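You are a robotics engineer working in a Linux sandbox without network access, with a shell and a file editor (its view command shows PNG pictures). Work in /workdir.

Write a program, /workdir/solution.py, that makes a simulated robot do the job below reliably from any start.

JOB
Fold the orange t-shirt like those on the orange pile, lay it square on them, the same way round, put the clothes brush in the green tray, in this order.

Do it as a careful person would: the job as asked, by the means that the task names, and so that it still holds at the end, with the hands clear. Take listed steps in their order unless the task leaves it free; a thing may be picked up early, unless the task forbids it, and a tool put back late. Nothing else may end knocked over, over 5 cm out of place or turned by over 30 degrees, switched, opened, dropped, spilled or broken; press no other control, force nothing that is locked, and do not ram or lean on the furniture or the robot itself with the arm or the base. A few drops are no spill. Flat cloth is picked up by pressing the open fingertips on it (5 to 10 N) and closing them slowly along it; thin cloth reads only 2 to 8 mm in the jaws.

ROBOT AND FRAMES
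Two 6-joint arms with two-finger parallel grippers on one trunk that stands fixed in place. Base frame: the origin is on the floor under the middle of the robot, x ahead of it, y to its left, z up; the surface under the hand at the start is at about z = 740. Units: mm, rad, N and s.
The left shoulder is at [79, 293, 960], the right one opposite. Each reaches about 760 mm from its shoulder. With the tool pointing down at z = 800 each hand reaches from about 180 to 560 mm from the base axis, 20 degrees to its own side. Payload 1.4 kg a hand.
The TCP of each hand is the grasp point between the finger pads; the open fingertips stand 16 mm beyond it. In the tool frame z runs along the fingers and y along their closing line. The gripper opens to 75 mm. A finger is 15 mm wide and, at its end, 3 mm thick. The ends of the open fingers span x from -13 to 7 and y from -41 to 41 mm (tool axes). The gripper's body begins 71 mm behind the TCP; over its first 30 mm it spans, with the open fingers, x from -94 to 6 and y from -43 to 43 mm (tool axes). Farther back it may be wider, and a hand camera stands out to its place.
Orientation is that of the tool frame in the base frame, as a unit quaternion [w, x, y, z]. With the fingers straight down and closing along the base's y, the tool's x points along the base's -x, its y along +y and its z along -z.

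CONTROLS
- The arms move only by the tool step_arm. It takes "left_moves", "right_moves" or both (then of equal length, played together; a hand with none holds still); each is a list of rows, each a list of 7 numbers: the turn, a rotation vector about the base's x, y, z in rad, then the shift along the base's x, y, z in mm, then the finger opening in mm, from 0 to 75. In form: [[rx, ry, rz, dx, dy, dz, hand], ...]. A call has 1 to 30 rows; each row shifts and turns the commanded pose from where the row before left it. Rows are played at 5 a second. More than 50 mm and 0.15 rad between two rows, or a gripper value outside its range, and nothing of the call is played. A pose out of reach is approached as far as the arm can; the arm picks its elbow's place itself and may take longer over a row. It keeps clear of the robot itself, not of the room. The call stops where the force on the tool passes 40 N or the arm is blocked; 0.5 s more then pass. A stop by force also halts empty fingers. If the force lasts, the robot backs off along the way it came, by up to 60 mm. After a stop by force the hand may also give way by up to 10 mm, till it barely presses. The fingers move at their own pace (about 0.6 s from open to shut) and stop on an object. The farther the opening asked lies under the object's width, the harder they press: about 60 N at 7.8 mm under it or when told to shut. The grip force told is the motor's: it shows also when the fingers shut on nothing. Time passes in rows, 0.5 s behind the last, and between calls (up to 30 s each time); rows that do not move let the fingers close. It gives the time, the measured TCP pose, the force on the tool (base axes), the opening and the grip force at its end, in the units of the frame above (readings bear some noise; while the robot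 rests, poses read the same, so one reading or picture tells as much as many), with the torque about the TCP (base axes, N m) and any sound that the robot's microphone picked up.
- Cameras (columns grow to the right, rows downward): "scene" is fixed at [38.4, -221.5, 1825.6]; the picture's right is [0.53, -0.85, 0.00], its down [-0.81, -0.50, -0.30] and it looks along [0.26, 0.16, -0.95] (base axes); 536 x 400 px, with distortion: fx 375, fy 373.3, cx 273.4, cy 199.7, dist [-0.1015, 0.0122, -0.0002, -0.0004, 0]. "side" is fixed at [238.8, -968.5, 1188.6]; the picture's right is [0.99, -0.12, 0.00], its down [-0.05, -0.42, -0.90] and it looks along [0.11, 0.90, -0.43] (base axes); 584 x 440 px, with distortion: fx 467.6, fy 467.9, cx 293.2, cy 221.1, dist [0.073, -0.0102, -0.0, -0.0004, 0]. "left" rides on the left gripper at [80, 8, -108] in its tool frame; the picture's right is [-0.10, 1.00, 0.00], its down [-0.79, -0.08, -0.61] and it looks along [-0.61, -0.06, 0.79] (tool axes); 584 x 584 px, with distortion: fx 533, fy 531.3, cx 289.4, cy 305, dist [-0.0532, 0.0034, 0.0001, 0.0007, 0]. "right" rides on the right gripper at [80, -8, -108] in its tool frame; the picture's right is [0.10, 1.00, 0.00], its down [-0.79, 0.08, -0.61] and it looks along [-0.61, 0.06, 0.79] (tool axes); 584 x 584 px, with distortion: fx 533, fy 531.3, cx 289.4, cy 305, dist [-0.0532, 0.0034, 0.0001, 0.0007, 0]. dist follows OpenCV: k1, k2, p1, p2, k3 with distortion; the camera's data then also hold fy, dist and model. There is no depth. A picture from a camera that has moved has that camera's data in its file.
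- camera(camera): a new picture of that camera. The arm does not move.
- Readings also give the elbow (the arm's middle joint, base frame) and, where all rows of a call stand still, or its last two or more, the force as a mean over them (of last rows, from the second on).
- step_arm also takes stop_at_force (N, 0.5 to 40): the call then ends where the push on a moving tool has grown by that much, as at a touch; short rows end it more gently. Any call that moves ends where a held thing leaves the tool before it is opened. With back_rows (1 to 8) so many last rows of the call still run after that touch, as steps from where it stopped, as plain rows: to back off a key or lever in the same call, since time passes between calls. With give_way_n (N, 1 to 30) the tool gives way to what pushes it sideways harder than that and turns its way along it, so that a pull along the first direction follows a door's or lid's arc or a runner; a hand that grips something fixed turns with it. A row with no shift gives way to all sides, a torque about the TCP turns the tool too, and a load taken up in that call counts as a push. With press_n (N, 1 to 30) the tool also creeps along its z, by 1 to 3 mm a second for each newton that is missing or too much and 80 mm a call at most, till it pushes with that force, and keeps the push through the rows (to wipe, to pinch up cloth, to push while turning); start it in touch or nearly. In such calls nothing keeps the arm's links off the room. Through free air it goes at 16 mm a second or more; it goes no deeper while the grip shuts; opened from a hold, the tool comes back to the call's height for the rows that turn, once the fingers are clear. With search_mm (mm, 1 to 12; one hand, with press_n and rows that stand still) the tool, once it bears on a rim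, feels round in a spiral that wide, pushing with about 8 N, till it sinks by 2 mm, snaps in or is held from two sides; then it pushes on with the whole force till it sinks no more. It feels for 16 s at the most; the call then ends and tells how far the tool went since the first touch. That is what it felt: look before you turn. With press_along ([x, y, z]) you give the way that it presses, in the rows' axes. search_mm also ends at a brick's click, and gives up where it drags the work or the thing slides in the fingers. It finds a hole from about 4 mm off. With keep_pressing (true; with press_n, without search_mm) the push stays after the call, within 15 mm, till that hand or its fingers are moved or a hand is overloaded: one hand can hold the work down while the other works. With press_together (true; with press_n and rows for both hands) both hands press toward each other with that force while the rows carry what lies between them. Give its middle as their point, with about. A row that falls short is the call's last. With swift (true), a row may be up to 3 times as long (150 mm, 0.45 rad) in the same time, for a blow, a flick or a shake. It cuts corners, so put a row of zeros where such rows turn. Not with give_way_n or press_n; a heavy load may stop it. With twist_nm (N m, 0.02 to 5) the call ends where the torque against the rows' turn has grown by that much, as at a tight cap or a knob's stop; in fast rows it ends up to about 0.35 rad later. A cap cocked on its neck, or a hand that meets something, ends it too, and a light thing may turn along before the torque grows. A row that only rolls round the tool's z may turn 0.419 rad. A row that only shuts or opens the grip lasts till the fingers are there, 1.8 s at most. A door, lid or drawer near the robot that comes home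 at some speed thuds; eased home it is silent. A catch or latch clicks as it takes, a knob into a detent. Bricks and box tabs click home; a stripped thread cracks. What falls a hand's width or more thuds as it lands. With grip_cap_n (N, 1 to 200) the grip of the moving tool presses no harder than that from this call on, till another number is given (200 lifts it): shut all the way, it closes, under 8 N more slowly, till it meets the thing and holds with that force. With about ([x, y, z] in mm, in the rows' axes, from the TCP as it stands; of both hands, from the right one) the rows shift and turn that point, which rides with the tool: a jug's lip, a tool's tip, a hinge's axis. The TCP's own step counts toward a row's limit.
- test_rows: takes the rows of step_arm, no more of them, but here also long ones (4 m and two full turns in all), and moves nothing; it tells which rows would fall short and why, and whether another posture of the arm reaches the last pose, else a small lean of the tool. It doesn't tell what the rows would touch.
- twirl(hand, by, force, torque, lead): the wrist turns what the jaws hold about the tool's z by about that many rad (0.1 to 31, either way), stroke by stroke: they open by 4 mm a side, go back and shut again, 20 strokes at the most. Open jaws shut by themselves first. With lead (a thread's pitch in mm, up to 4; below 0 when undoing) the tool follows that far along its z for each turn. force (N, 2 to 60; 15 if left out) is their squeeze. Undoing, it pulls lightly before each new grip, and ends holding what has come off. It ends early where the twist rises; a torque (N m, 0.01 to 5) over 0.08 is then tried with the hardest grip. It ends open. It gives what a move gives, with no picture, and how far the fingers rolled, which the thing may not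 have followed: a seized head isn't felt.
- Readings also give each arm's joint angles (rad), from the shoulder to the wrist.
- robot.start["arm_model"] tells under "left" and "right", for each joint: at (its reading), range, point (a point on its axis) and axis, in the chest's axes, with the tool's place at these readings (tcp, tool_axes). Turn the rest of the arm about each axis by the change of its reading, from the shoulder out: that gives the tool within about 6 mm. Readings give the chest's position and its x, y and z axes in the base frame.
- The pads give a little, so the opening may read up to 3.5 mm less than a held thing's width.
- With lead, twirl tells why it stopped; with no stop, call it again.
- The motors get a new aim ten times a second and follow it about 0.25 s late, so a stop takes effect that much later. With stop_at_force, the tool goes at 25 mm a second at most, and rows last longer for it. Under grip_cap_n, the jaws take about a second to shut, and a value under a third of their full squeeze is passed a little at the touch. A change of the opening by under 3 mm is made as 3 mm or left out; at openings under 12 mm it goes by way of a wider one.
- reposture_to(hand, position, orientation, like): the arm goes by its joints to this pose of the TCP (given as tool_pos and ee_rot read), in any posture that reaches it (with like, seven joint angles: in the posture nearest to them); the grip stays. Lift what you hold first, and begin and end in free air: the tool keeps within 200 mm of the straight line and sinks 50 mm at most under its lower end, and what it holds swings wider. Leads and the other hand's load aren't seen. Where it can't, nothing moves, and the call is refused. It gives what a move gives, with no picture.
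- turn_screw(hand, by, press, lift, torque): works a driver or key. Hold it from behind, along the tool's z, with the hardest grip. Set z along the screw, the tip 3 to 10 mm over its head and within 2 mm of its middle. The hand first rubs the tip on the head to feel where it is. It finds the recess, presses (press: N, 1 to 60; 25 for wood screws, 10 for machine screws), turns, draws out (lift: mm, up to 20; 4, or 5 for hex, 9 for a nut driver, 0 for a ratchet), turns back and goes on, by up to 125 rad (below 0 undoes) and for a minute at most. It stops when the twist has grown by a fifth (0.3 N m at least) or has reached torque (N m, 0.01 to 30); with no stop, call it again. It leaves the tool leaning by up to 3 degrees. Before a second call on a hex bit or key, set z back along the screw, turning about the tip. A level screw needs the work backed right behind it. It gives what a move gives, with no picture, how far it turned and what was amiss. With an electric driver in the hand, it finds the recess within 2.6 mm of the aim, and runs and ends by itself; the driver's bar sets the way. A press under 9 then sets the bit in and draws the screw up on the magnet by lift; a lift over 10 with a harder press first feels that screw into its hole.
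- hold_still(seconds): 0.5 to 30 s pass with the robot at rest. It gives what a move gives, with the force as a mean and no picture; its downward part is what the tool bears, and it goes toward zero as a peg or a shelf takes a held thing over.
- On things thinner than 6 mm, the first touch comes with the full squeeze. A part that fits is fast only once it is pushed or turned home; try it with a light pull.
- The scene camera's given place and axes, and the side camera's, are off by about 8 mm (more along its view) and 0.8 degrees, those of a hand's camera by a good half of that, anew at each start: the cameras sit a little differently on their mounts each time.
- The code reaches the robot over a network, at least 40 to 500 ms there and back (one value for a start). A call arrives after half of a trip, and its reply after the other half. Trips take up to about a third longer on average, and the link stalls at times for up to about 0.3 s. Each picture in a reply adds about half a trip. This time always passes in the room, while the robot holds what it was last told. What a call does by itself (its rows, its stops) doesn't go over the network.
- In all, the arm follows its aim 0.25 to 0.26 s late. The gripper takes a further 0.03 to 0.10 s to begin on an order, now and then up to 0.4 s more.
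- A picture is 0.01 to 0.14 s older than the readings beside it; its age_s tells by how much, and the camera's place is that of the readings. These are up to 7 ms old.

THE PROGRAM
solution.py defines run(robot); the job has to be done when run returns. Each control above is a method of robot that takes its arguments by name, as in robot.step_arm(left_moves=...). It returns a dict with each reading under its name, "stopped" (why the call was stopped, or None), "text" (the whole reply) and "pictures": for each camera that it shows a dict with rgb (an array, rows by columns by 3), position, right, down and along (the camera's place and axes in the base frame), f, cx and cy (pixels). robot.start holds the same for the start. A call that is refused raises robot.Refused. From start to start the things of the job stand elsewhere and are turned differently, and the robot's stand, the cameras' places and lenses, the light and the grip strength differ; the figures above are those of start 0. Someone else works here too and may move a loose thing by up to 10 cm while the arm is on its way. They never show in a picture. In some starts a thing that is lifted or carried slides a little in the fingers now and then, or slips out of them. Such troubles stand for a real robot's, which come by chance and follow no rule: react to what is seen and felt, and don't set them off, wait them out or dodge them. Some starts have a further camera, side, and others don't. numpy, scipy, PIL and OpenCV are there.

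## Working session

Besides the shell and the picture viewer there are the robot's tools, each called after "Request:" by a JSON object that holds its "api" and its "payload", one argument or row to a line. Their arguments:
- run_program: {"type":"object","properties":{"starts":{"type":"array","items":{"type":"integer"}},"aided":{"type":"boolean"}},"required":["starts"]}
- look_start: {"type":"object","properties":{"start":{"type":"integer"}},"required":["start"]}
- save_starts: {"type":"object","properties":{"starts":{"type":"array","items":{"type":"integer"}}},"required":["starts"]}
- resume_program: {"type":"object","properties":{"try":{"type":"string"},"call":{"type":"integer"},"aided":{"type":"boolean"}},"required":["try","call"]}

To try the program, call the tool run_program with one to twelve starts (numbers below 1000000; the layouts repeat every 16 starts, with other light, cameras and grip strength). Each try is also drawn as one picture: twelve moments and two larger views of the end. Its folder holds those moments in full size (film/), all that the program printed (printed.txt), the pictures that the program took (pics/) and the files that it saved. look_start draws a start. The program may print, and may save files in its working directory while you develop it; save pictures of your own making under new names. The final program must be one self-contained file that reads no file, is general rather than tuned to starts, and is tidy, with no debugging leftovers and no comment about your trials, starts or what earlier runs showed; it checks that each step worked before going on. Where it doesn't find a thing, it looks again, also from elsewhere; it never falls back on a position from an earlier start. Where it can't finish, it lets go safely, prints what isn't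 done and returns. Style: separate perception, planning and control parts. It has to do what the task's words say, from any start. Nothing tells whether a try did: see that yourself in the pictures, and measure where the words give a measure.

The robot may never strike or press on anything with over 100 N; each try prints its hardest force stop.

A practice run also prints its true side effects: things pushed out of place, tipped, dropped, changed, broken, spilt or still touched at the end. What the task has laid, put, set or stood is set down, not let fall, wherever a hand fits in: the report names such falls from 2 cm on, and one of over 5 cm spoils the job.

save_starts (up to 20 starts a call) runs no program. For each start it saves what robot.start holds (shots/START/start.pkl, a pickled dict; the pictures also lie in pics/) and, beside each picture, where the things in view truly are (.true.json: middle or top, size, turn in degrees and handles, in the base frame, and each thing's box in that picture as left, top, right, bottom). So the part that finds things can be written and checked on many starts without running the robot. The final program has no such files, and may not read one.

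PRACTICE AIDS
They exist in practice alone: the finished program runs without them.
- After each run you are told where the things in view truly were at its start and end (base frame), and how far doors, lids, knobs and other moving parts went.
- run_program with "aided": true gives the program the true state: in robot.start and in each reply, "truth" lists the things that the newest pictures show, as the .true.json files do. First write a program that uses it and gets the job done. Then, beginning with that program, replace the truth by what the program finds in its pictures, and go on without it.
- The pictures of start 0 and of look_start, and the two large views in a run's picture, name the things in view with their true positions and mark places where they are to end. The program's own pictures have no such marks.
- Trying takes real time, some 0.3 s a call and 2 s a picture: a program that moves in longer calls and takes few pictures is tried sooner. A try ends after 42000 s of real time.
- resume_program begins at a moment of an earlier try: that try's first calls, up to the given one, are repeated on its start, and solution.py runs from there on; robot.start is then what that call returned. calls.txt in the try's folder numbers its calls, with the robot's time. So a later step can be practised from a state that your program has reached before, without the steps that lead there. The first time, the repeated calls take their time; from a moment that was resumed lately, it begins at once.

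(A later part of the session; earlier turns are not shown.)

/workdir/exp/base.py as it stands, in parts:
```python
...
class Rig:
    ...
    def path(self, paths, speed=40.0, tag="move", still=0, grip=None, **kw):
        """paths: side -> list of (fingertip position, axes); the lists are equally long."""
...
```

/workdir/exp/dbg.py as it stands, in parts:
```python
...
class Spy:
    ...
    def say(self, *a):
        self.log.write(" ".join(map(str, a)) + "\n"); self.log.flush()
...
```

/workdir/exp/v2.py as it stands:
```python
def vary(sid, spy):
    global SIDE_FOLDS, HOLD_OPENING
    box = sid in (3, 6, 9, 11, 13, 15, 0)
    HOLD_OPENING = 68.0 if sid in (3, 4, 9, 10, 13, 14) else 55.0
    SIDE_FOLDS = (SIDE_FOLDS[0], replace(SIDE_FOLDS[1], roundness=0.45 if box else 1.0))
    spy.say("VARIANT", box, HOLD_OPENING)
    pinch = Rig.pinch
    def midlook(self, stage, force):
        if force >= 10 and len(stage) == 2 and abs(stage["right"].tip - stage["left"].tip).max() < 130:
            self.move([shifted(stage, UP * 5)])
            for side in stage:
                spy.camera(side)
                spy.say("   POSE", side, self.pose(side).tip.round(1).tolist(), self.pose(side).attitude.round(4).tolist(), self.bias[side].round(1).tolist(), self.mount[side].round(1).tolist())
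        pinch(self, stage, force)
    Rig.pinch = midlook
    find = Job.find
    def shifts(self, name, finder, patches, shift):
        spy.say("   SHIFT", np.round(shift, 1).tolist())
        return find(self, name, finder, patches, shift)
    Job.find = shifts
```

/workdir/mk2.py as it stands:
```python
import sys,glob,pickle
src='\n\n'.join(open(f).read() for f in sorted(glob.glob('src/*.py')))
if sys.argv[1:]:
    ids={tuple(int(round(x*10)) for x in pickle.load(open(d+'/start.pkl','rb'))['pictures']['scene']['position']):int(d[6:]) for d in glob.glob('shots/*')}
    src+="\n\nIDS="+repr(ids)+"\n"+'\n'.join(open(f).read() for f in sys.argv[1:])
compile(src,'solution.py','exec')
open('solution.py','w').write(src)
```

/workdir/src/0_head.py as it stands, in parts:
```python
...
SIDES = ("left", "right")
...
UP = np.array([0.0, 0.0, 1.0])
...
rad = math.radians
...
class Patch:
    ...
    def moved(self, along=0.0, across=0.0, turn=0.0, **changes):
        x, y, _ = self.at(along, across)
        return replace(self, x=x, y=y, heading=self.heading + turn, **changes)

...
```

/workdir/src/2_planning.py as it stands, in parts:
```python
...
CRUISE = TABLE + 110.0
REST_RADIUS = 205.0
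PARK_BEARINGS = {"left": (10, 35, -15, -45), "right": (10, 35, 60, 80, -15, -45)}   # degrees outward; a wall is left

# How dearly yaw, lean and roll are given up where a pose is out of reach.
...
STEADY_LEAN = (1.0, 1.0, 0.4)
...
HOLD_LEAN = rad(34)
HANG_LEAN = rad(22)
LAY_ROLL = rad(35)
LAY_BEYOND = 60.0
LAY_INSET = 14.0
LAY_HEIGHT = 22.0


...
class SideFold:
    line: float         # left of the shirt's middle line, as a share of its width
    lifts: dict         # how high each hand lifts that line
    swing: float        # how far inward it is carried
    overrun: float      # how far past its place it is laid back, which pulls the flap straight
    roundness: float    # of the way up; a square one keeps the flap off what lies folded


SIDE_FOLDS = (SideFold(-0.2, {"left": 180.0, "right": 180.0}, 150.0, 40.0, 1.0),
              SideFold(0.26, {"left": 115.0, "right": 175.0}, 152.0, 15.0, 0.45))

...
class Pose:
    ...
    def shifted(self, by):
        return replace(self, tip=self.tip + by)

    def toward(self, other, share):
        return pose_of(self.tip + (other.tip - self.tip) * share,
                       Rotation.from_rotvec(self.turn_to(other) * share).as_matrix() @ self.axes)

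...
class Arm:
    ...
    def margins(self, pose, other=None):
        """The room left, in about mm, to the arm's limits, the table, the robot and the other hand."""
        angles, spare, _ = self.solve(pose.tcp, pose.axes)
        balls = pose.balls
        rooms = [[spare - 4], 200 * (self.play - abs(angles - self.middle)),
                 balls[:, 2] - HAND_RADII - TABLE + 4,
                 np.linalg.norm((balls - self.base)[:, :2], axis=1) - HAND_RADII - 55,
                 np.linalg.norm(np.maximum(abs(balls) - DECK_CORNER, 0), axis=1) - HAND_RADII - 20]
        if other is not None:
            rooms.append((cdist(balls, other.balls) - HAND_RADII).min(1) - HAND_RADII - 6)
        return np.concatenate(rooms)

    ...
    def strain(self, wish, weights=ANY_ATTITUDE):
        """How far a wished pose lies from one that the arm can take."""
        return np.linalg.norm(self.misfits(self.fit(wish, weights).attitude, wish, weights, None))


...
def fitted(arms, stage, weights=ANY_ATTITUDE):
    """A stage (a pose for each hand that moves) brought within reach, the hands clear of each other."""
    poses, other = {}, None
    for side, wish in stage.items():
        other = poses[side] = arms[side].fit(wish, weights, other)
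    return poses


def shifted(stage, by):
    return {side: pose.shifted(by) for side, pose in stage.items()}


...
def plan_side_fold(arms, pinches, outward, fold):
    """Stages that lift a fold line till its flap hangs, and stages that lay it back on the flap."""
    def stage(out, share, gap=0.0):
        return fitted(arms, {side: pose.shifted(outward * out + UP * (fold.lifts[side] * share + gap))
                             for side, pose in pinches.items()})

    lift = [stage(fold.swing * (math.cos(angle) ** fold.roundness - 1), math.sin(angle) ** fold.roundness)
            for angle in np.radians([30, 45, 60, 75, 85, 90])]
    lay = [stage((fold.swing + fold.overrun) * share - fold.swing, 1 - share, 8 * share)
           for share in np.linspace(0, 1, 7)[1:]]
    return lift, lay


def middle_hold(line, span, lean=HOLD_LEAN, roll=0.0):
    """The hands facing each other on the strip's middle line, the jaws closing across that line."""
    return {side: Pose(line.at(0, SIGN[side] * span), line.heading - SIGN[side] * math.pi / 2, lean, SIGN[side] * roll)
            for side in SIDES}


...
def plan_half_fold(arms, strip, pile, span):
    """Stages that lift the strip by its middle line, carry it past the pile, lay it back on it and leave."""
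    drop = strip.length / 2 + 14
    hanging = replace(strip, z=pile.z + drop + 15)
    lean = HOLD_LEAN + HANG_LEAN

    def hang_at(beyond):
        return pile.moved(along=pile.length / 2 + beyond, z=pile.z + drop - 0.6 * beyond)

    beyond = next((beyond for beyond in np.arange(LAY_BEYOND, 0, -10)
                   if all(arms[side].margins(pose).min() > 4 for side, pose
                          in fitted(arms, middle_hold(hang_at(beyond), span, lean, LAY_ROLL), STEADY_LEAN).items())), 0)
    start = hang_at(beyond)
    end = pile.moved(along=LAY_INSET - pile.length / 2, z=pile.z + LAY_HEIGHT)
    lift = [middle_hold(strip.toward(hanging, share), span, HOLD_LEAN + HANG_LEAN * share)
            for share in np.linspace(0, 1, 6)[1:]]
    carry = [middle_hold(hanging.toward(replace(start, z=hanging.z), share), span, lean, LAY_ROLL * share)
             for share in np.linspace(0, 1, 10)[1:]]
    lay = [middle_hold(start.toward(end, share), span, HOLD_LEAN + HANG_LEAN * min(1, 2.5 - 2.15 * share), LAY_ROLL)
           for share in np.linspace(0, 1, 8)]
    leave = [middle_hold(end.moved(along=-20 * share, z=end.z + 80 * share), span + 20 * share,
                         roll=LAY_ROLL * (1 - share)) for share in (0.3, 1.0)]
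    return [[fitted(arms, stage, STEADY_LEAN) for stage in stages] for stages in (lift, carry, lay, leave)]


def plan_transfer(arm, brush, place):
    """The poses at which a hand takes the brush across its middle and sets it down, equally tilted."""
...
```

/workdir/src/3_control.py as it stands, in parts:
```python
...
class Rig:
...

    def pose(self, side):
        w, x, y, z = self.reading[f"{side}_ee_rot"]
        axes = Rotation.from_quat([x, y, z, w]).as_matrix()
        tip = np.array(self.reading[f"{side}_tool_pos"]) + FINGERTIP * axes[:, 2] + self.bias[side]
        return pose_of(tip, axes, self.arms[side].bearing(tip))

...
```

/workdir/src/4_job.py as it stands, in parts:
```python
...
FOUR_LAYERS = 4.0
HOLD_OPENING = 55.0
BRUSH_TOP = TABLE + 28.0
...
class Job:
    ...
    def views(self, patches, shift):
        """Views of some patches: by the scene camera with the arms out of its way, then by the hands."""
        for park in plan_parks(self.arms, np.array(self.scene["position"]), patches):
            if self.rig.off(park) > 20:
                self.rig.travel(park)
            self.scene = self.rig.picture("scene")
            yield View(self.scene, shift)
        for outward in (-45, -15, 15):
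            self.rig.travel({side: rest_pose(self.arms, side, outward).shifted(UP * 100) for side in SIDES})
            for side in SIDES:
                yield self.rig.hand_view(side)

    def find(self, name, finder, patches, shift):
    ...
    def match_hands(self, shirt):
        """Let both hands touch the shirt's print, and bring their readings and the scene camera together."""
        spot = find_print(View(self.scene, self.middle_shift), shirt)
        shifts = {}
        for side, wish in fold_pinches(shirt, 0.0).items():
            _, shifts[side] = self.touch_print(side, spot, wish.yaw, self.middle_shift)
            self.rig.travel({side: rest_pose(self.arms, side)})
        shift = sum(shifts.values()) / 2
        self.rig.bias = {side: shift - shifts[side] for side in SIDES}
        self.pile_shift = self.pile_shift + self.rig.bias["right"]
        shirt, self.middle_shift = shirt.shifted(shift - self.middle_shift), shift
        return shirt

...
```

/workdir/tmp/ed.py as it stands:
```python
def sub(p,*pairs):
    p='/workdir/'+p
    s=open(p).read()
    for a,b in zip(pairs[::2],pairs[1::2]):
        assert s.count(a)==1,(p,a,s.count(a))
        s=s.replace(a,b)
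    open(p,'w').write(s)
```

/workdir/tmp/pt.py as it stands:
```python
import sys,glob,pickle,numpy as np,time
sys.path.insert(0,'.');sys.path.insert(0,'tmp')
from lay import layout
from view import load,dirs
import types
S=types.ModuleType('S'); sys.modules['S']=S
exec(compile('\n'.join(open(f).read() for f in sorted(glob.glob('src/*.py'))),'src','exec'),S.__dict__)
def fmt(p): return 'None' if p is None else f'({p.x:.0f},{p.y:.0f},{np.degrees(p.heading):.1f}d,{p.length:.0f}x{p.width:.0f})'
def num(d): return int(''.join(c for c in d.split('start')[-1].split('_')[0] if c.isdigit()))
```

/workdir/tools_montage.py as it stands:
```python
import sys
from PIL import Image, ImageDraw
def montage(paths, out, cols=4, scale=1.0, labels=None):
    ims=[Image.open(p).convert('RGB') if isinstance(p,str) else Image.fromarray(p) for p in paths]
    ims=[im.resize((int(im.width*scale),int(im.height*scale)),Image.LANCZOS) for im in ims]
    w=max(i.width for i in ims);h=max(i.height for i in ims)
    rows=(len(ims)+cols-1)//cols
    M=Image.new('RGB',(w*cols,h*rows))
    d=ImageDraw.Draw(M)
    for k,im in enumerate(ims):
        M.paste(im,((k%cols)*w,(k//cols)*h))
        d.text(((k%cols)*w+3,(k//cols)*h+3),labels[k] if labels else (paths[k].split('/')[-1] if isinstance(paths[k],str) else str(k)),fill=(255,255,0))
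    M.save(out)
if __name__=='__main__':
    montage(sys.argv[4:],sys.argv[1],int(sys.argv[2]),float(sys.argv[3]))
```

```bash
cd /workdir && grep -h -B3 -A12 "STOP.*carry_brush\|carry_brush.*STOP" runs/01[4-7]*/log.txt | cut -c1-260 | head -70
```

```text
[100] take_brush<carry_brush<stow_brush t=264.7 cpu=0.0 | r1 [332  -5 785] [0 0 0] F=[-1  0  1] w=74.6
[101] take_brush<carry_brush<stow_brush t=266.9 cpu=0.0 | r5 [332  -3 750] [0 0 0] F=[-4 -4  1] w=74.6
[102] grip<take_brush<carry_brush<stow_brush t=269.9 cpu=0.0 | r4 [332  -3 750] [0 0 0] F=[ 1 -1  3] w=37.5
[103] carry_brush<stow_brush t=272.3 cpu=0.0 STOP=stopped in row 5 (right hand): the held thing left the tool; the commanded pose is now the | r26 [335 -23 848] [0 0 0] F=[0 0 0] w=0.0
[104] rise<carry_brush<stow_brush t=273.8 cpu=0.0 | r3 [335 -24 917] [0 0 0] F=[-1  0 -2] w=0.0
[105] travel<find_brush<stow_brush t=278.2 cpu=0.0 | l18 [255 336 961] [10  5  0] F=[-1  0  0] w=51.4 | r18 [  96 -497  960] [-80   5   0] F=[ 0  2 -2] w=0.0
[106] camera scene find_brush<stow_brush
{'name': 'orange shop t-shirt', 'centre': [363.0, -342.0, 792.0], 'corners': [[426.0, -223.0, 789.0], [260.0, -279.0, 793.0], [290.0, -426.0, 794.0], [460.0, -409.0, 776.0]], 'top_z': 816.0, 'own_corners': [[453.0, -310.0, 789.0], [459.0, -397.0, 790.0], [417.
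   brush [327.0, 31.0, 755.0] -121.0 0
   > find brush (324,26,768 -31.0d 117x40)
[107] camera scene stow_brush
{'name': 'orange shop t-shirt', 'centre': [363.0, -342.0, 792.0], 'corners': [[426.0, -223.0, 789.0], [260.0, -279.0, 793.0], [290.0, -426.0, 794.0], [460.0, -409.0, 776.0]], 'top_z': 816.0, 'own_corners': [[453.0, -310.0, 789.0], [459.0, -397.0, 790.0], [417.
   brush [327.0, 31.0, 755.0] -121.0 0
   > find tray (397,-493,754 0.0d 170x86)
[108] travel<take_brush<carry_brush<stow_brush t=282.0 cpu=0.2 STOP=stopped in row 8 (right hand): the arm was blocked (arm near the robot's body); the comman | r18 [ 160 -349  920] [-66   4   1] F=[-1  2 -2] w=75.0
      NOTE stops so far: 1
[109] grip<let_go t=283.4 cpu=0.0 | l2 [255 337 961] [10  5  0] F=[0 1 1] w=75.0 | r2 [ 160 -349  920] [-66   4   1] F=[-1  0 -2] w=75.0
      NOTE stops so far: 1
[110] travel<let_go t=287.1 cpu=0.0 | l14 [253 336 960] [10  5  0] F=[2 1 1] w=75.0 | r14 [ 260 -337  961] [-10   5   0] F=[-3 -1 -1] w=75.0
      NOTE stops so far: 1
[111] camera side 
   brush [327.0, 31.0, 755.0] -121.0 0
--
[102] take_brush<carry_brush<stow_brush t=245.4 cpu=0.0 | r2 [437  -3 783] [-3  5  0] F=[-2 -3  1] w=75.0
[103] take_brush<carry_brush<stow_brush t=247.4 cpu=0.0 | r5 [436  -6 750] [-4  5  0] F=[-1  0  1] w=75.0
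[104] grip<take_brush<carry_brush<stow_brush t=250.3 cpu=0.0 | r4 [436  -6 748] [-4  5  0] F=[0 1 1] w=37.5
[105] carry_brush<stow_brush t=252.8 cpu=0.0 STOP=stopped in row 4 (right hand): the held thing left the tool; the commanded pose is now the | r24 [435  -8 836] [-5  5 -1] F=[5 4 0] w=0.0
[106] rise<carry_brush<stow_brush t=254.2 cpu=0.0 | r3 [436  -5 906] [-4  9  1] F=[3 2 0] w=0.0
   SHIFT [-15.5, -20.5, 0.0]
[107] travel<shifts<find_brush<stow_brush t=257.8 cpu=0.0 | l14 [262 341 960] [10  5  0] F=[-2 -1 -1] w=51.5 | r14 [ 224 -427  959] [-36   5   0] F=[-3  2 -2] w=0.0
[108] camera scene shifts<find_brush<stow_brush
{'name': 'orange shop t-shirt', 'centre': [493.0, -264.0, 795.0], 'corners': [[414.0, -181.0, 793.0], [390.0, -317.0, 804.0], [555.0, -373.0, 792.0], [581.0, -181.0, 785.0]], 'top_z': 825.0, 'own_corners': [[591.0, -221.0, 786.0], [572.0, -315.0, 788.0], [560.
   brush [441.0, -2.0, 755.0] 91.0 0
   > find brush (435,-9,768 1.9d 118x37)
   SHIFT [-13.5, -6.5, 0.0]
[109] camera scene shifts<stow_brush
{'name': 'orange shop t-shirt', 'centre': [493.0, -264.0, 795.0], 'corners': [[414.0, -181.0, 793.0], [390.0, -317.0, 804.0], [555.0, -373.0, 792.0], [581.0, -181.0, 785.0]], 'top_z': 825.0, 'own_corners': [[591.0, -221.0, 786.0], [572.0, -315.0, 788.0], [560.
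   brush [441.0, -2.0, 755.0] 91.0 0
   > find tray (504,-436,754 0.0d 172x88)
```

```bash
cd /workdir && cat > tmp/e19.py <<'E'
import sys; sys.path.insert(0,'tmp')
from ed import sub
sub('src/2_planning.py',
'''LAY_BEYOND = 60.0
LAY_INSET = 14.0
LAY_HEIGHT = 22.0
''','''LAY_BEYOND = 50.0
LAY_INSET = 14.0
LAY_HEIGHT = 26.0
ACROSS_SAG = 8.0        # of the left arm where it stretches across to the pile
''',
'''    overrun: float      # how far past its place it is laid back, which pulls the flap straight
    roundness: float    # of the way up; a square one keeps the flap off what lies folded
''','''    overrun: float      # how far past its place it is laid back, which pulls the flap straight
''',
'''{"left": 180.0, "right": 180.0}, 150.0, 40.0, 1.0),
              SideFold(0.26, {"left": 115.0, "right": 175.0}, 152.0, 15.0, 0.45))''',
'''{"left": 180.0, "right": 180.0}, 150.0, 40.0),
              SideFold(0.275, {"left": 150.0, "right": 160.0}, 150.0, 15.0))''',
'''    lift = [stage(fold.swing * (math.cos(angle) ** fold.roundness - 1), math.sin(angle) ** fold.roundness)
            for angle in np.radians([30, 45, 60, 75, 85, 90])]''',
'''    lift = [stage(fold.swing * (math.cos(angle) - 1), math.sin(angle)) for angle in np.radians([30, 45, 60, 75, 90])]''',
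'''        rooms = [[spare - 4], 200 * (self.play - abs(angles - self.middle)),''',
'''        rooms = [[spare - 6, 200 * (MOST_ROLL - abs(pose.roll))], 200 * (self.play - abs(angles - self.middle)),''',
'''REST_RADIUS = 205.0
''','''REST_RADIUS = 205.0
MOST_ROLL = rad(67)
''',
'''    def hang_at(beyond):
        return pile.moved(along=pile.length / 2 + beyond, z=pile.z + drop - 0.6 * beyond)

    beyond = next((beyond for beyond in np.arange(LAY_BEYOND, 0, -10)
                   if all(arms[side].margins(pose).min() > 4 for side, pose
                          in fitted(arms, middle_hold(hang_at(beyond), span, lean, LAY_ROLL), STEADY_LEAN).items())), 0)
    start = hang_at(beyond)
''','''    for beyond in np.arange(LAY_BEYOND, -31, -10):
        start = pile.moved(along=pile.length / 2 + beyond, z=pile.z + drop - 26)
        wish = middle_hold(start, span, lean, LAY_ROLL)["left"]
        if arms["left"].strain(wish, STEADY_LEAN) < 0.2 + 0.015 * (LAY_BEYOND - beyond):
            break
''',
'''    carry = [middle_hold(hanging.toward(replace(start, z=hanging.z), share), span, lean, LAY_ROLL * share)
             for share in np.linspace(0, 1, 10)[1:]]
    lay = [middle_hold(start.toward(end, share), span, HOLD_LEAN + HANG_LEAN * min(1, 2.5 - 2.15 * share), LAY_ROLL)
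           for share in np.linspace(0, 1, 8)]
    leave = [middle_hold(end.moved(along=-20 * share, z=end.z + 80 * share), span + 20 * share,
                         roll=LAY_ROLL * (1 - share)) for share in (0.3, 1.0)]
    return [[fitted(arms, stage, STEADY_LEAN) for stage in stages] for stages in (lift, carry, lay, leave)]
''','''    carry = [middle_hold(hanging.toward(replace(start, z=hanging.z), share), span, lean, LAY_ROLL * share)
             for share in np.linspace(0, 1, 10)[1:]]
    lay = [middle_hold(start.toward(end, share), span, HOLD_LEAN + HANG_LEAN * min(1, 2.5 - 2.15 * share), LAY_ROLL)
           for share in np.linspace(0, 1, 8)]
    leave = [middle_hold(end.moved(along=-20 * share, z=end.z + 80 * share), span + 20 * share,
                         roll=LAY_ROLL * (1 - share)) for share in (0.3, 1.0)]
    for stage in carry + lay + leave:
        stage["left"] = stage["left"].shifted(UP * ACROSS_SAG)
    return [[fitted(arms, stage, STEADY_LEAN) for stage in stages] for stages in (lift, carry, lay, leave)]
''')
sub('src/3_control.py',
'''    def pose(self, side):''','''    def correct(self, side, bias):
        self.arms[side].base += bias - self.bias[side]
        self.bias[side] = bias

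    def pose(self, side):''')
sub('src/4_job.py',
'''        self.rig.bias = {side: shift - shifts[side] for side in SIDES}
        self.pile_shift = self.pile_shift + self.rig.bias["right"]
''','''        for side in SIDES:
            self.rig.correct(side, shift - shifts[side])
''','HOLD_OPENING = 55.0','HOLD_OPENING = 68.0')
E
python3 tmp/e19.py; python3 tmp/t_plan.py 4 6 15 10 12 0 9 3 | grep -v fold | cut -c1-220
```

```text
4 (577,-15,-178.1d,381x296) cw (532,-30,-90.0d,381x296) slide 8 [-59  42  17] [-29  10   0] [28 10  0] [58 24 -5]
   lw (552,-30,0.0d,381x150) 8 [-90  10   0] [-24  10   0] [ 0 10  0] [ 65  40 -10] hold [-90  34   0] [90 34  0]
   half [8, 6, 7, 7] beyond 80 [-89  57   6] [89 56 -5] [-68  87  65] [ 80  48 -35] [-86  43  38] [ 79  31 -24] cpu 2.1
6 (577,85,-178.1d,381x296) cw (532,70,-90.0d,381x296) slide 8 [-49  40  10] [-19  10   0] [39 10  0] [69 31 -9]
   lw (552,70,-10.0d,381x150) 8 [-90  10   0] [-11  11   0] [-10  10   0] [ 69  41 -24] hold [-100   34    0] [80 34  0]
   half [8, 7, 7, 8] beyond 120 [-97  56  17] [80 56  0] [-75  74  65] [ 82  56 -35] [-98  42  35] [ 82  42 -35] cpu 1.4
15 (477,-15,-178.1d,381x296) cw (492,-30,-90.0d,381x296) slide 8 [-63  23   4] [-27  10   0] [25 10  0] [61 15 -2]
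   lw (452,-30,-20.0d,381x150) 8 [-90  10   0] [-12  10   0] [-20  10   0] [58 14 -1] hold [-110   34    0] [70 34  0]
   half [8, 7, 7, 7] beyond 140 [-109   56    6] [70 56  0] [-84  71  65] [ 78  48 -35] [-89  42  35] [ 74  28 -10] cpu 0.9
10 (527,35,-178.1d,381x296) cw (497,20,-90.0d,381x296) slide 8 [-56  30   7] [-22  10   0] [32 10  0] [66 19 -4]
   lw (502,20,-20.0d,381x150) 8 [-90  10   0] [-8 10  0] [-20  10   0] [61 29 -5] hold [-110   34    0] [70 34  0]
   half [8, 8, 8, 6] beyond 130 [-107   56   16] [70 56  0] [-90  63  65] [ 80  53 -35] [-94  42  35] [ 78  36 -30] cpu 1.2
12 (527,35,-178.1d,381x296) cw (497,20,-90.0d,381x296) slide 8 [-56  30   7] [-22  10   0] [32 10  0] [66 19 -4]
   lw (502,20,-20.0d,381x150) 8 [-90  10   0] [-8 10  0] [-20  10   0] [61 29 -5] hold [-110   34    0] [70 34  0]
   half [8, 8, 8, 6] beyond 140 [-107   56   16] [70 56  0] [-87  64  65] [ 83  51 -31] [-89  42  35] [ 80  33 -26] cpu 1.1
0 (477,35,-178.1d,381x296) cw (507,20,-90.0d,381x296) slide 8 [-57  19   3] [-21  10   0] [31 10  0] [67 21 -5]
   lw (452,20,-20.0d,381x150) 8 [-90  10   0] [-7 10  0] [-20  10   0] [63 19 -2] hold [-110   34    0] [70 34  0]
   half [8, 8, 7, 8] beyond 149 [-108   56    9] [70 56  0] [-76  56  35] [ 87  46 -28] [-76  42  35] [88 28 17] cpu 0.8
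9 (577,135,-178.1d,381x296) cw (532,120,-90.0d,381x296) slide 8 [-43  38   9] [-14  10   0] [44 10  0] [ 73  36 -11]
   lw (552,90,-10.0d,381x150) 8 [-90  10   0] [-8 17  2] [-10  10   0] [ 73  40 -30] hold [-100   34    0] [80 34  0]
   half [8, 8, 8, 34] beyond 149 [-97  56  18] [80 56  0] [-87  56  37] [ 93  56 -35] [-87  42  35] [ 93  42 -35] cpu 1.4
3 (577,185,-178.1d,381x296) cw (532,170,-90.0d,381x296) slide 8 [-38  37   8] [-9 15  3] [50 10  0] [ 77  41 -15]
   lw (552,80,-10.0d,381x150) 8 [-90  10   0] [-6 24  6] [-10  10   0] [ 73  41 -27] hold [-100   34    0] [80 34  0]
   half [8, 8, 8, 47] beyond 149 [-97  56  17] [80 56  0] [-86  56  39] [ 94  56 -35] [-86  42  35] [ 94  42 -35] cpu 1.3
```

```bash
cd /workdir && cat > exp/v4.py <<'E'
def vary(sid, spy):
    global SIDE_FOLDS
    lifts = {0: (150, 160), 1: (135, 160), 2: (168, 168)}[{1: 0, 4: 0, 8: 0, 13: 0, 2: 1, 6: 1, 11: 1, 14: 1}.get(sid, 2)]
    SIDE_FOLDS = (SIDE_FOLDS[0], replace(SIDE_FOLDS[1], lifts=dict(zip(SIDES, lifts))))
    spy.say("VARIANT", lifts)
E
python3 mk2.py exp/dbg.py exp/v4.py
```

```text
(no output)
```

Request:
{"api": "run_program", "payload": {
  "starts": [1,2,3,4,5,6,7,8,11,13,14,15],
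  "aided": true
}}

```text
start 1: the program ran to its end; ended at 261 s after 111 calls; force stops 0; side effects: none; picture: runs/019_start1/film.png
truly, at the start (base frame, mm): orange shop t-shirt middle [512.0, 85.0, 742.0], its own corners (two of the hem, then the upper outer ends) [[722.0, -59.0, 742.0], [712.0, 242.0, 743.0], [403.0, 311.0, 743.0], [419.0, -149.0, 743.0]], the middle of its top edge [332.0, 79.0, 742.0], 100% lying open; clothes brush middle [454.0, 418.0, 755.0], turned 132.0 degrees; green tray top [455.0, -445.0, 744.0], turned -90.0 degrees; folded orange t-shirt middle [416.0, -271.0, 770.0], turned -83.0 degrees; folded orange t-shirt middle [424.0, -273.0, 750.0], turned -86.0 degrees; green tray middle [455.0, -445.0, 750.0], turned -90.0 degrees
truly, at the end (base frame, mm): orange shop t-shirt middle [414.0, -284.0, 795.0], its own corners (two of the hem, then the upper outer ends) [[512.0, -240.0, 792.0], [509.0, -297.0, 795.0], [442.0, -253.0, 797.0], [455.0, -337.0, 800.0]], the middle of its top edge [504.0, -292.0, 799.0], 25% lying open; clothes brush middle [450.0, -443.0, 759.0], turned 89.0 degrees; green tray top [455.0, -445.0, 744.0], turned -90.0 degrees; green tray middle [455.0, -445.0, 750.0], turned -90.0 degrees; folded orange t-shirt middle [416.0, -271.0, 770.0], turned -83.0 degrees; folded orange t-shirt middle [424.0, -273.0, 750.0], turned -86.0 degrees

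start 2: the program ran to its end; ended at 278 s after 111 calls; force stops 0; side effects: none; picture: runs/019_start2/film.png
truly, at the start (base frame, mm): orange shop t-shirt middle [462.0, 85.0, 742.0], its own corners (two of the hem, then the upper outer ends) [[672.0, -59.0, 742.0], [662.0, 242.0, 743.0], [353.0, 311.0, 743.0], [369.0, -149.0, 743.0]], the middle of its top edge [282.0, 79.0, 742.0], 100% lying open; clothes brush middle [437.0, 406.0, 755.0], turned -51.0 degrees; green tray top [405.0, -445.0, 744.0], turned -90.0 degrees; folded orange t-shirt middle [399.0, -264.0, 770.0], turned -84.0 degrees; folded orange t-shirt middle [406.0, -268.0, 750.0], turned -87.0 degrees
truly, at the end (base frame, mm): orange shop t-shirt middle [392.0, -270.0, 797.0], its own corners (two of the hem, then the upper outer ends) [[486.0, -249.0, 794.0], [474.0, -253.0, 794.0], [435.0, -233.0, 793.0], [440.0, -308.0, 807.0]], the middle of its top edge [485.0, -275.0, 801.0], 24% lying open; clothes brush middle [398.0, -432.0, 759.0], turned -90.0 degrees; green tray top [405.0, -443.0, 744.0], turned -90.0 degrees; green tray middle [405.0, -443.0, 750.0], turned -90.0 degrees; folded orange t-shirt middle [399.0, -264.0, 770.0], turned -84.0 degrees; folded orange t-shirt middle [406.0, -268.0, 750.0], turned -87.0 degrees; crushed cardboard box middle [234.0, -900.0, 870.0], turned 0.0 degrees

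start 3: the program ran to its end; ended at 285 s after 118 calls; force stops 0; side effects: none; picture: runs/019_start3/film.png
truly, at the start (base frame, mm): orange shop t-shirt middle [562.0, 185.0, 742.0], its own corners (two of the hem, then the upper outer ends) [[772.0, 41.0, 742.0], [762.0, 342.0, 743.0], [453.0, 411.0, 743.0], [469.0, -49.0, 743.0]], the middle of its top edge [382.0, 179.0, 742.0], 100% lying open; clothes brush middle [480.0, 567.0, 755.0], turned -38.0 degrees; green tray top [505.0, -345.0, 744.0], turned -90.0 degrees; folded orange t-shirt middle [496.0, -166.0, 770.0], turned -86.0 degrees; folded orange t-shirt middle [503.0, -171.0, 750.0], turned -88.0 degrees; green tray middle [505.0, -345.0, 750.0], turned -90.0 degrees
truly, at the end (base frame, mm): orange shop t-shirt middle [464.0, -160.0, 799.0], its own corners (two of the hem, then the upper outer ends) [[535.0, -147.0, 795.0], [552.0, -171.0, 791.0], [485.0, -163.0, 786.0], [519.0, -176.0, 788.0]], the middle of its top edge [544.0, -129.0, 788.0], 26% lying open; clothes brush middle [491.0, -340.0, 759.0], turned -83.0 degrees; green tray top [505.0, -345.0, 744.0], turned -90.0 degrees; green tray middle [505.0, -345.0, 750.0], turned -90.0 degrees; folded orange t-shirt middle [496.0, -166.0, 770.0], turned -86.0 degrees; folded orange t-shirt middle [503.0, -171.0, 750.0], turned -88.0 degrees

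start 4: the program ran to its end; ended at 260 s after 109 calls; force stops 0; side effects: none; picture: runs/019_start4/film.png
truly, at the start (base frame, mm): orange shop t-shirt middle [562.0, -15.0, 742.0], its own corners (two of the hem, then the upper outer ends) [[772.0, -159.0, 742.0], [762.0, 142.0, 743.0], [453.0, 211.0, 743.0], [469.0, -249.0, 743.0]], the middle of its top edge [382.0, -21.0, 742.0], 100% lying open; clothes brush middle [419.0, 388.0, 755.0], turned -3.0 degrees; green tray top [505.0, -545.0, 744.0], turned -90.0 degrees; folded orange t-shirt middle [478.0, -362.0, 770.0], turned -85.0 degrees; folded orange t-shirt middle [485.0, -367.0, 750.0], turned -88.0 degrees
truly, at the end (base frame, mm): orange shop t-shirt middle [473.0, -366.0, 797.0], its own corners (two of the hem, then the upper outer ends) [[566.0, -276.0, 780.0], [557.0, -397.0, 785.0], [499.0, -332.0, 786.0], [532.0, -418.0, 809.0]], the middle of its top edge [564.0, -387.0, 783.0], 27% lying open; clothes brush middle [505.0, -534.0, 759.0], turned -94.0 degrees; green tray top [505.0, -545.0, 744.0], turned -90.0 degrees; folded orange t-shirt middle [475.0, -361.0, 770.0], turned -85.0 degrees; folded orange t-shirt middle [482.0, -366.0, 750.0], turned -88.0 degrees; green tray middle [505.0, -545.0, 750.0], turned -90.0 degrees

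start 5: the program ran to its end; ended at 253 s after 111 calls; force stops 0; side effects: none; picture: runs/019_start5/film.png
truly, at the start (base frame, mm): orange shop t-shirt middle [462.0, 35.0, 742.0], its own corners (two of the hem, then the upper outer ends) [[672.0, -109.0, 742.0], [662.0, 192.0, 743.0], [353.0, 261.0, 743.0], [369.0, -199.0, 743.0]], the middle of its top edge [282.0, 29.0, 742.0], 100% lying open; clothes brush middle [415.0, 429.0, 755.0], turned -62.0 degrees; green tray top [405.0, -495.0, 744.0], turned -90.0 degrees; folded orange t-shirt middle [384.0, -318.0, 770.0], turned -87.0 degrees; folded orange t-shirt middle [391.0, -324.0, 750.0], turned -90.0 degrees; green tray middle [405.0, -495.0, 750.0], turned -90.0 degrees
truly, at the end (base frame, mm): orange shop t-shirt middle [370.0, -328.0, 795.0], its own corners (two of the hem, then the upper outer ends) [[438.0, -288.0, 792.0], [464.0, -407.0, 788.0], [407.0, -284.0, 797.0], [435.0, -349.0, 790.0]], the middle of its top edge [467.0, -340.0, 782.0], 28% lying open; clothes brush middle [406.0, -489.0, 759.0], turned -91.0 degrees; green tray top [405.0, -495.0, 744.0], turned -90.0 degrees; folded orange t-shirt middle [384.0, -318.0, 770.0], turned -87.0 degrees; folded orange t-shirt middle [391.0, -324.0, 750.0], turned -90.0 degrees; green tray middle [405.0, -495.0, 750.0], turned -90.0 degrees

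start 6: the program ran to its end; ended at 283 s after 117 calls; force stops 0; side effects: none; picture: runs/019_start6/film.png
truly, at the start (base frame, mm): orange shop t-shirt middle [562.0, 85.0, 742.0], its own corners (two of the hem, then the upper outer ends) [[772.0, -59.0, 742.0], [762.0, 242.0, 743.0], [453.0, 311.0, 743.0], [469.0, -149.0, 743.0]], the middle of its top edge [382.0, 79.0, 742.0], 100% lying open; clothes brush middle [483.0, 399.0, 755.0], turned 127.0 degrees; green tray top [505.0, -445.0, 744.0], turned -90.0 degrees; folded orange t-shirt middle [495.0, -268.0, 770.0], turned -98.0 degrees; folded orange t-shirt middle [498.0, -275.0, 750.0], turned -100.0 degrees; green tray middle [505.0, -445.0, 750.0], turned -90.0 degrees
truly, at the end (base frame, mm): orange shop t-shirt middle [478.0, -278.0, 794.0], its own corners (two of the hem, then the upper outer ends) [[559.0, -234.0, 790.0], [529.0, -373.0, 771.0], [564.0, -354.0, 781.0], [521.0, -303.0, 791.0]], the middle of its top edge [576.0, -263.0, 783.0], 31% lying open; clothes brush middle [508.0, -454.0, 759.0], turned 95.0 degrees; green tray top [505.0, -445.0, 744.0], turned -90.0 degrees; green tray middle [505.0, -445.0, 750.0], turned -90.0 degrees

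start 7: the program ran to its end; ended at 274 s after 119 calls; force stops 0; side effects: none; picture: runs/019_start7/film.png
truly, at the start (base frame, mm): orange shop t-shirt middle [462.0, 185.0, 742.0], its own corners (two of the hem, then the upper outer ends) [[672.0, 41.0, 742.0], [662.0, 342.0, 743.0], [353.0, 411.0, 743.0], [369.0, -49.0, 743.0]], the middle of its top edge [282.0, 179.0, 742.0], 100% lying open; clothes brush middle [413.0, 521.0, 755.0], turned 136.0 degrees; green tray top [405.0, -345.0, 744.0], turned -90.0 degrees; folded orange t-shirt middle [382.0, -177.0, 770.0], turned -83.0 degrees; folded orange t-shirt middle [389.0, -180.0, 750.0], turned -85.0 degrees; green tray middle [405.0, -345.0, 750.0], turned -90.0 degrees
truly, at the end (base frame, mm): orange shop t-shirt middle [359.0, -187.0, 795.0], its own corners (two of the hem, then the upper outer ends) [[432.0, -120.0, 786.0], [465.0, -211.0, 788.0], [390.0, -157.0, 789.0], [424.0, -215.0, 800.0]], the middle of its top edge [451.0, -180.0, 785.0], 28% lying open; clothes brush middle [407.0, -358.0, 759.0], turned 89.0 degrees; green tray top [405.0, -347.0, 744.0], turned -90.0 degrees; green tray middle [405.0, -347.0, 750.0], turned -90.0 degrees; folded orange t-shirt middle [382.0, -177.0, 770.0], turned -83.0 degrees; folded orange t-shirt middle [389.0, -180.0, 750.0], turned -85.0 degrees

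start 8: the program ran to its end; ended at 312 s after 115 calls; force stops 0; side effects: none; picture: runs/019_start8/film.png
truly, at the start (base frame, mm): orange shop t-shirt middle [412.0, 35.0, 742.0], its own corners (two of the hem, then the upper outer ends) [[622.0, -109.0, 742.0], [612.0, 192.0, 743.0], [303.0, 261.0, 743.0], [319.0, -199.0, 743.0]], the middle of its top edge [232.0, 29.0, 742.0], 100% lying open; clothes brush middle [251.0, 339.0, 755.0], turned 148.0 degrees; green tray top [355.0, -495.0, 744.0], turned -90.0 degrees; folded orange t-shirt middle [333.0, -319.0, 770.0], turned -93.0 degrees; folded orange t-shirt middle [338.0, -326.0, 750.0], turned -96.0 degrees; green tray middle [355.0, -495.0, 750.0], turned -90.0 degrees
truly, at the end (base frame, mm): orange shop t-shirt middle [315.0, -333.0, 796.0], its own corners (two of the hem, then the upper outer ends) [[416.0, -296.0, 789.0], [401.0, -408.0, 792.0], [344.0, -324.0, 795.0], [338.0, -386.0, 807.0]], the middle of its top edge [407.0, -352.0, 787.0], 25% lying open; clothes brush middle [352.0, -488.0, 759.0], turned 91.0 degrees; green tray top [355.0, -495.0, 744.0], turned -90.0 degrees; green tray middle [355.0, -495.0, 750.0], turned -90.0 degrees; folded orange t-shirt middle [333.0, -319.0, 770.0], turned -93.0 degrees; folded orange t-shirt middle [338.0, -326.0, 750.0], turned -96.0 degrees

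start 11: the program ran to its end; ended at 303 s after 116 calls; force stops 0; side effects: none; picture: runs/019_start11/film.png
truly, at the start (base frame, mm): orange shop t-shirt middle [512.0, 135.0, 742.0], its own corners (two of the hem, then the upper outer ends) [[722.0, -9.0, 742.0], [712.0, 292.0, 743.0], [403.0, 361.0, 743.0], [419.0, -99.0, 743.0]], the middle of its top edge [332.0, 129.0, 742.0], 100% lying open; clothes brush middle [484.0, 485.0, 755.0], turned 75.0 degrees; green tray top [455.0, -395.0, 744.0], turned -90.0 degrees; folded orange t-shirt middle [404.0, -218.0, 770.0], turned -89.0 degrees; folded orange t-shirt middle [411.0, -224.0, 750.0], turned -92.0 degrees
truly, at the end (base frame, mm): orange shop t-shirt middle [396.0, -223.0, 795.0], its own corners (two of the hem, then the upper outer ends) [[502.0, -167.0, 786.0], [488.0, -271.0, 796.0], [427.0, -184.0, 794.0], [468.0, -251.0, 797.0]], the middle of its top edge [483.0, -245.0, 795.0], 27% lying open; clothes brush middle [452.0, -395.0, 759.0], turned 91.0 degrees; green tray top [455.0, -395.0, 744.0], turned -90.0 degrees; green tray middle [455.0, -395.0, 750.0], turned -90.0 degrees; crushed cardboard box middle [284.0, -850.0, 870.0], turned 0.0 degrees; folded orange t-shirt middle [404.0, -218.0, 770.0], turned -89.0 degrees; folded orange t-shirt middle [411.0, -224.0, 750.0], turned -92.0 degrees

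start 13: the program ran to its end; ended at 273 s after 111 calls; force stops 0; side effects: none; picture: runs/019_start13/film.png
truly, at the start (base frame, mm): orange shop t-shirt middle [462.0, 135.0, 742.0], its own corners (two of the hem, then the upper outer ends) [[672.0, -9.0, 742.0], [662.0, 292.0, 743.0], [353.0, 361.0, 743.0], [369.0, -99.0, 743.0]], the middle of its top edge [282.0, 129.0, 742.0], 100% lying open; clothes brush middle [435.0, 542.0, 755.0], turned -17.0 degrees; green tray top [405.0, -395.0, 744.0], turned -90.0 degrees; folded orange t-shirt middle [388.0, -221.0, 770.0], turned -89.0 degrees; folded orange t-shirt middle [395.0, -227.0, 750.0], turned -91.0 degrees
truly, at the end (base frame, mm): orange shop t-shirt middle [372.0, -235.0, 793.0], its own corners (two of the hem, then the upper outer ends) [[469.0, -166.0, 788.0], [465.0, -269.0, 789.0], [419.0, -201.0, 787.0], [424.0, -260.0, 793.0]], the middle of its top edge [463.0, -229.0, 787.0], 28% lying open; clothes brush middle [409.0, -410.0, 759.0], turned -89.0 degrees; green tray top [405.0, -399.0, 744.0], turned -90.0 degrees; folded orange t-shirt middle [388.0, -221.0, 770.0], turned -89.0 degrees; green tray middle [405.0, -399.0, 750.0], turned -90.0 degrees; folded orange t-shirt middle [395.0, -227.0, 750.0], turned -91.0 degrees

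start 14: the program ran to its end; ended at 287 s after 111 calls; force stops 0; side effects: none; picture: runs/019_start14/film.png
truly, at the start (base frame, mm): orange shop t-shirt middle [412.0, 135.0, 742.0], its own corners (two of the hem, then the upper outer ends) [[622.0, -9.0, 742.0], [612.0, 292.0, 743.0], [303.0, 361.0, 743.0], [319.0, -99.0, 743.0]], the middle of its top edge [232.0, 129.0, 742.0], 100% lying open; clothes brush middle [256.0, 396.0, 755.0], turned -179.0 degrees; green tray top [355.0, -395.0, 744.0], turned -90.0 degrees; folded orange t-shirt middle [338.0, -214.0, 770.0], turned -83.0 degrees; folded orange t-shirt middle [345.0, -216.0, 750.0], turned -85.0 degrees; green tray middle [355.0, -395.0, 750.0], turned -90.0 degrees
truly, at the end (base frame, mm): orange shop t-shirt middle [327.0, -228.0, 793.0], its own corners (two of the hem, then the upper outer ends) [[425.0, -193.0, 791.0], [425.0, -252.0, 790.0], [364.0, -184.0, 790.0], [357.0, -289.0, 804.0]], the middle of its top edge [421.0, -228.0, 791.0], 26% lying open; clothes brush middle [355.0, -398.0, 759.0], turned 89.0 degrees; green tray top [355.0, -395.0, 744.0], turned -90.0 degrees; green tray middle [355.0, -395.0, 750.0], turned -90.0 degrees; crushed cardboard box middle [184.0, -850.0, 870.0], turned 0.0 degrees; folded orange t-shirt middle [338.0, -214.0, 770.0], turned -83.0 degrees; folded orange t-shirt middle [345.0, -216.0, 750.0], turned -85.0 degrees

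start 15: the program ran to its end; ended at 255 s after 112 calls; force stops 0; side effects: none; picture: runs/019_start15/film.png
truly, at the start (base frame, mm): orange shop t-shirt middle [462.0, -15.0, 742.0], its own corners (two of the hem, then the upper outer ends) [[672.0, -159.0, 742.0], [662.0, 142.0, 743.0], [353.0, 211.0, 743.0], [369.0, -249.0, 743.0]], the middle of its top edge [282.0, -21.0, 742.0], 100% lying open; clothes brush middle [451.0, 314.0, 755.0], turned -77.0 degrees; green tray top [405.0, -545.0, 744.0], turned -90.0 degrees; folded orange t-shirt middle [395.0, -363.0, 770.0], turned -89.0 degrees; folded orange t-shirt middle [402.0, -369.0, 750.0], turned -91.0 degrees; green tray middle [405.0, -545.0, 750.0], turned -90.0 degrees
truly, at the end (base frame, mm): orange shop t-shirt middle [386.0, -364.0, 796.0], its own corners (two of the hem, then the upper outer ends) [[479.0, -293.0, 792.0], [475.0, -405.0, 790.0], [409.0, -365.0, 794.0], [460.0, -371.0, 796.0]], the middle of its top edge [478.0, -379.0, 789.0], 26% lying open; clothes brush middle [400.0, -527.0, 759.0], turned -90.0 degrees; green tray top [404.0, -540.0, 744.0], turned -91.0 degrees; folded orange t-shirt middle [395.0, -363.0, 770.0], turned -89.0 degrees; folded orange t-shirt middle [402.0, -369.0, 750.0], turned -91.0 degrees; green tray middle [404.0, -540.0, 750.0], turned -91.0 degrees
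```

```bash
cd /workdir; python3 an.py 19 | grep -v "o1.0" | cut -c1-300; S=170 N=2 K=2 LAST=1 python3 v3.py 19
```

```text
== 1 calr z776 -7,1 
   -95d 383x299 hem -197,149,-194,2 cuff 96,76,110,229 neck 183,2 z760 o0.7 P 5.0/5.9 z741/742 
   -94d 386x148 hem -198,22,-194,-13 cuff 91,47,110,-57 neck 181,-5 z769 o0.47 
   -22d 384x148 hem -197,25,-192,-6 cuff 95,49,111,-54 neck 182,-3 z766 o0.47 | pile e=-6,-5 0d 183x167 z773 P 5.9/6.2 z747/744 
   hang at 132,-3 d=0,86 hem -13,13,8,-22 z-192,-180 cuff 21,-66 neck 38,-29 z-156 
   END c -4,-13 neck 85,-32 hem 99,19,89,-37 zh 792,795,797,800 top 816 o0.25 corners 102,56 -84,59 -101,-65 70,-105
== 2 calr z776 -17,12 
   -98d 381x299 hem -194,149,-192,29 cuff 106,83,113,229 neck 183,1 z760 o0.68 P 4.2/4.2 z742/742 
   -98d 383x145 hem -195,17,-189,-6 cuff 98,19,116,-38 neck 180,1 z768 o0.47 
   -24d 383x145 hem -195,19,-185,-1 cuff 100,23,117,-35 neck 181,-1 z766 o0.47 | pile e=-4,-7 -0d 188x167 z773 P 6.2/6.4 z742/751 
   hang at 138,-8 d=6,77 hem -24,1,-12,-2 z-174,-165 cuff 17,-37 neck 38,-20 z-156 
   END c -8,-5 neck 84,-20 hem 88,6,76,3 zh 794,794,793,807 top 823 o0.24 corners 93,54 -84,72 -93,-65 73,-94
== 3 calr z777 17,12 
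   -99d 385x301 hem -187,157,-195,10 cuff 97,91,114,236 neck 183,11 z767 o0.7 P 0.0/2.9 z735/750 P 1.9 z736 P 3.8 z735 
   -99d 396x182 hem -176,14,-198,-78 cuff 79,24,132,-55 neck 191,17 z764 o0.55 
   -29d 376x192 hem -183,38,-182,-100 cuff 67,17,122,-57 neck 179,8 z769 o0.55 | pile e=-6,0 2d 187x165 z774 P 5.0/4.6 z739/756 
   hang at 136,7 d=9,104 hem -27,12,-39,-30 z-140,-176 cuff -5,-21 neck 19,14 z-133 
   END c -32,8 neck 50,34 hem 40,16,56,-9 zh 795,791,786,788 top 836 o0.26 corners 70,61 -109,72 -103,-82 46,-80
== 4 calr z775 -8,-14 
   -96d 386x295 hem -199,147,-201,17 cuff 83,103,102,232 neck 179,5 z764 o0.68 P 3.9/3.9 z746/741 
   -95d 380x148 hem -200,17,-196,-17 cuff 89,57,113,-55 neck 180,6 z768 o0.48 
   -15d 382x151 hem -197,25,-195,-13 cuff 93,57,114,-52 neck 183,5 z766 o0.49 | pile e=-4,-6 -0d 184x165 z772 P 5.5/6.2 z752/745 
   hang at 67,-5 d=-3,85 hem 35,41,12,-40 z-196,-182 cuff 21,-72 neck 62,-47 z-152 
   END c -5,-4 neck 83,-32 hem 95,78,76,-42 zh 780,785,786,809 top 819 o0.27 corners -83,63 -101,-59 61,-103 84,97
== 5 calr z776 6,6 
   -96d 378x298 hem -186,152,-185,5 cuff 102,71,123,224 neck 186,-6 z765 o0.7 P 2.7/3.5 z741/741 
   -96d 386x156 hem -186,30,-192,-27 cuff 100,43,127,-26 neck 187,-6 z769 o0.5 
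   -24d 380x165 hem -186,39,-190,-36 cuff 108,38,124,-31 neck 184,-12 z767 o0.51 | pile e=-3,-5 0d 186x166 z773 P 5.1/6.2 z741/745 
   hang at 137,-3 d=-1,93 hem -22,29,-6,-56 z-150,-178 cuff 34,-22 neck 19,-7 z-154 
   END c -15,-9 neck 82,-26 hem 55,27,75,-93 zh 792,788,797,790 top 822 o0.28 corners 73,78 -102,65 -102,-69 69,-108
== 6 calr z773 -15,-13 
   -91d 386x301 hem -195,157,-196,3 cuff 102,67,114,232 neck 179,-1 z767 o0.71 P 2.9/2.0 z738/738 P 3.5 z738 
   -91d 385x148 hem -198,27,-191,-10 cuff 92,-3,109,-58 neck 179,13 z768 o0.47 
   -26d 381x155 hem -192,46,-181,-18 cuff 97,2,114,-53 neck 185,13 z767 o0.48 | pile e=-5,-6 1d 185x170 z770 P 6.3/4.7 z742/735 
   hang at 114,-4 d=4,106 hem -7,22,-21,-77 z-158,-158 cuff -57,-28 neck 16,17 z-150 
   END c -15,-12 neck 80,16 hem 59,43,48,-99 zh 790,771,781,791 top 822 o0.31 corners -100,65 -86,-79 64,-132 59,94
== 7 calr z775 2,-6 
   -95d 382x299 hem -188,148,-194,2 cuff 101,91,116,230 neck 188,-1 z764 o0.7 P 3.2/4.4 z737/743 
   -95d 387x155 hem -189,31,-194,-30 cuff 95,66,114,-48 neck 187,-4 z765 o0.49 
   -26d 377x163 hem -191,42,-188,-44 cuff 90,63,102,-52 neck 178,-13 z766 o0.5 | pile e=-3,-9 0d 188x169 z772 P 4.6/6.6 z744/740 
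   hang at 139,-8 d=1,111 hem -15,48,-11,-25 z-149,-172 cuff 27,-30 neck 9,3 z-145 STOP(take_brush) 
   END c -24,-7 neck 68,-11 hem 57,50,78,-44 zh 786,788,789,800 top 823 o0.28 corners 48,90 -115,54 -103,-90 63,-92
== 8 calr z777 -2,5 
   -95d 386x300 hem -192,153,-193,8 cuff 99,89,114,231 neck 186,2 z765 o0.69 STOP(pinch) P 3.2/3.6 z742/741 
   -94d 388x152 hem -191,44,-193,-20 cuff 94,18,113,-44 neck 185,-2 z771 o0.49 
   -29d 383x165 hem -163,114,-191,-38 cuff 92,19,116,-44 neck 185,2 z768 o0.52 | pile e=-6,-5 -0d 188x170 z774 STOP(pinch) P 7.8/6.5 z747/751 
   hang at 138,-5 d=1,87 hem 9,19,16,-48 z-176,-176 cuff -7,-42 neck 41,-1 z-160 
   END c -17,-15 neck 76,-29 hem 82,27,73,-85 zh 789,792,795,807 top 820 o0.25 corners -86,67 -103,-75 62,-105 73,71
== 11 calr z775 -8,7 
   -95d 384x298 hem -198,150,-195,12 cuff 112,78,109,231 neck 178,6 z760 o0.71 P 2.2/3.7 z741/742 P 5.2 z740 
   -98d 381x158 hem -201,27,-197,-41 cuff 98,45,108,-56 neck 179,7 z765 o0.5 
   -22d 382x163 hem -197,37,-195,-42 cuff 104,48,111,-52 neck 183,9 z764 o0.51 | pile e=-5,-7 -0d 183x169 z772 P 8.9/6.3 z748/744 
   hang at 134,-9 d=3,90 hem 0,42,11,-40 z-198,-176 cuff 31,-42 neck 39,-36 z-156 
   END c -8,-5 neck 79,-28 hem 99,49,83,-54 zh 786,796,794,797 top 817 o0.27 corners -71,76 -100,-74 61,-99 94,81
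== 13 calr z775 5,-11 
   -93d 375x298 hem -195,151,-187,8 cuff 114,67,113,227 neck 183,-3 z763 o0.71 P 2.9/2.7 z740/741 
   -94d 385x150 hem -202,27,-191,-19 cuff 105,43,98,-38 neck 179,7 z767 o0.49 
   -26d 384x161 hem -199,54,-190,-21 cuff 110,48,100,-33 neck 181,13 z766 o0.51 | pile e=-6,-14 1d 186x165 z772 STOP(pinch) P 5.5/6.1 z745/734 
   hang at 134,-13 d=-4,105 hem -0,49,3,-42 z-180,-165 cuff 22,-33 neck 22,-6 z-153 
   END c -16,-14 neck 75,-9 hem 82,54,76,-49 zh 788,789,787,793 top 817 o0.28 corners 72,87 -101,61 -108,-86 70,-101
== 14 calr z777 5,-9 
   -94d 381x297 hem -198,152,-179,9 cuff 105,74,110,229 neck 179,3 z762 o0.7 P 3.4/3.9 z741/743 
   -92d 384x148 hem -200,20,-190,-11 cuff 102,43,111,-65 neck 180,-4 z768 o0.47 
   -25d 383x150 hem -197,26,-189,-8 cuff 111,43,114,-63 neck 185,-2 z766 o0.48 | pile e=-9,-8 -0d 182x169 z774 P 8.8/6.3 z746/743 
   hang at 129,-8 d=0,93 hem -14,7,11,-43 z-182,-172 cuff 22,-73 neck 31,-26 z-158 
   END c -13,-13 neck 81,-24 hem 89,10,82,-48 zh 791,790,790,804 top 815 o0.26 corners 84,68 -93,66 -103,-69 70,-99
== 15 calr z776 7,-8 
   -100d 380x297 hem -193,152,-192,-7 cuff 97,77,115,228 neck 184,3 z763 o0.71 P 3.1/3.6 z743/741 
   -99d 384x166 hem -190,42,-194,-42 cuff 95,49,118,-47 neck 184,3 z768 o0.53 
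   -27d 383x175 hem -187,59,-193,-49 cuff 97,50,120,-46 neck 185,4 z767 o0.54 | pile e=-5,-8 1d 185x168 z773 STOP(pinch) P 5.5/6.3 z748/753 
   hang at 116,-6 d=0,75 hem 26,45,17,-26 z-188,-176 cuff 5,-16 neck 48,-15 z-157 
   END c -9,-1 neck 83,-17 hem 85,69,79,-43 zh 792,790,794,796 top 827 o0.26 corners 75,94 -94,64 -93,-68 61,-97
```

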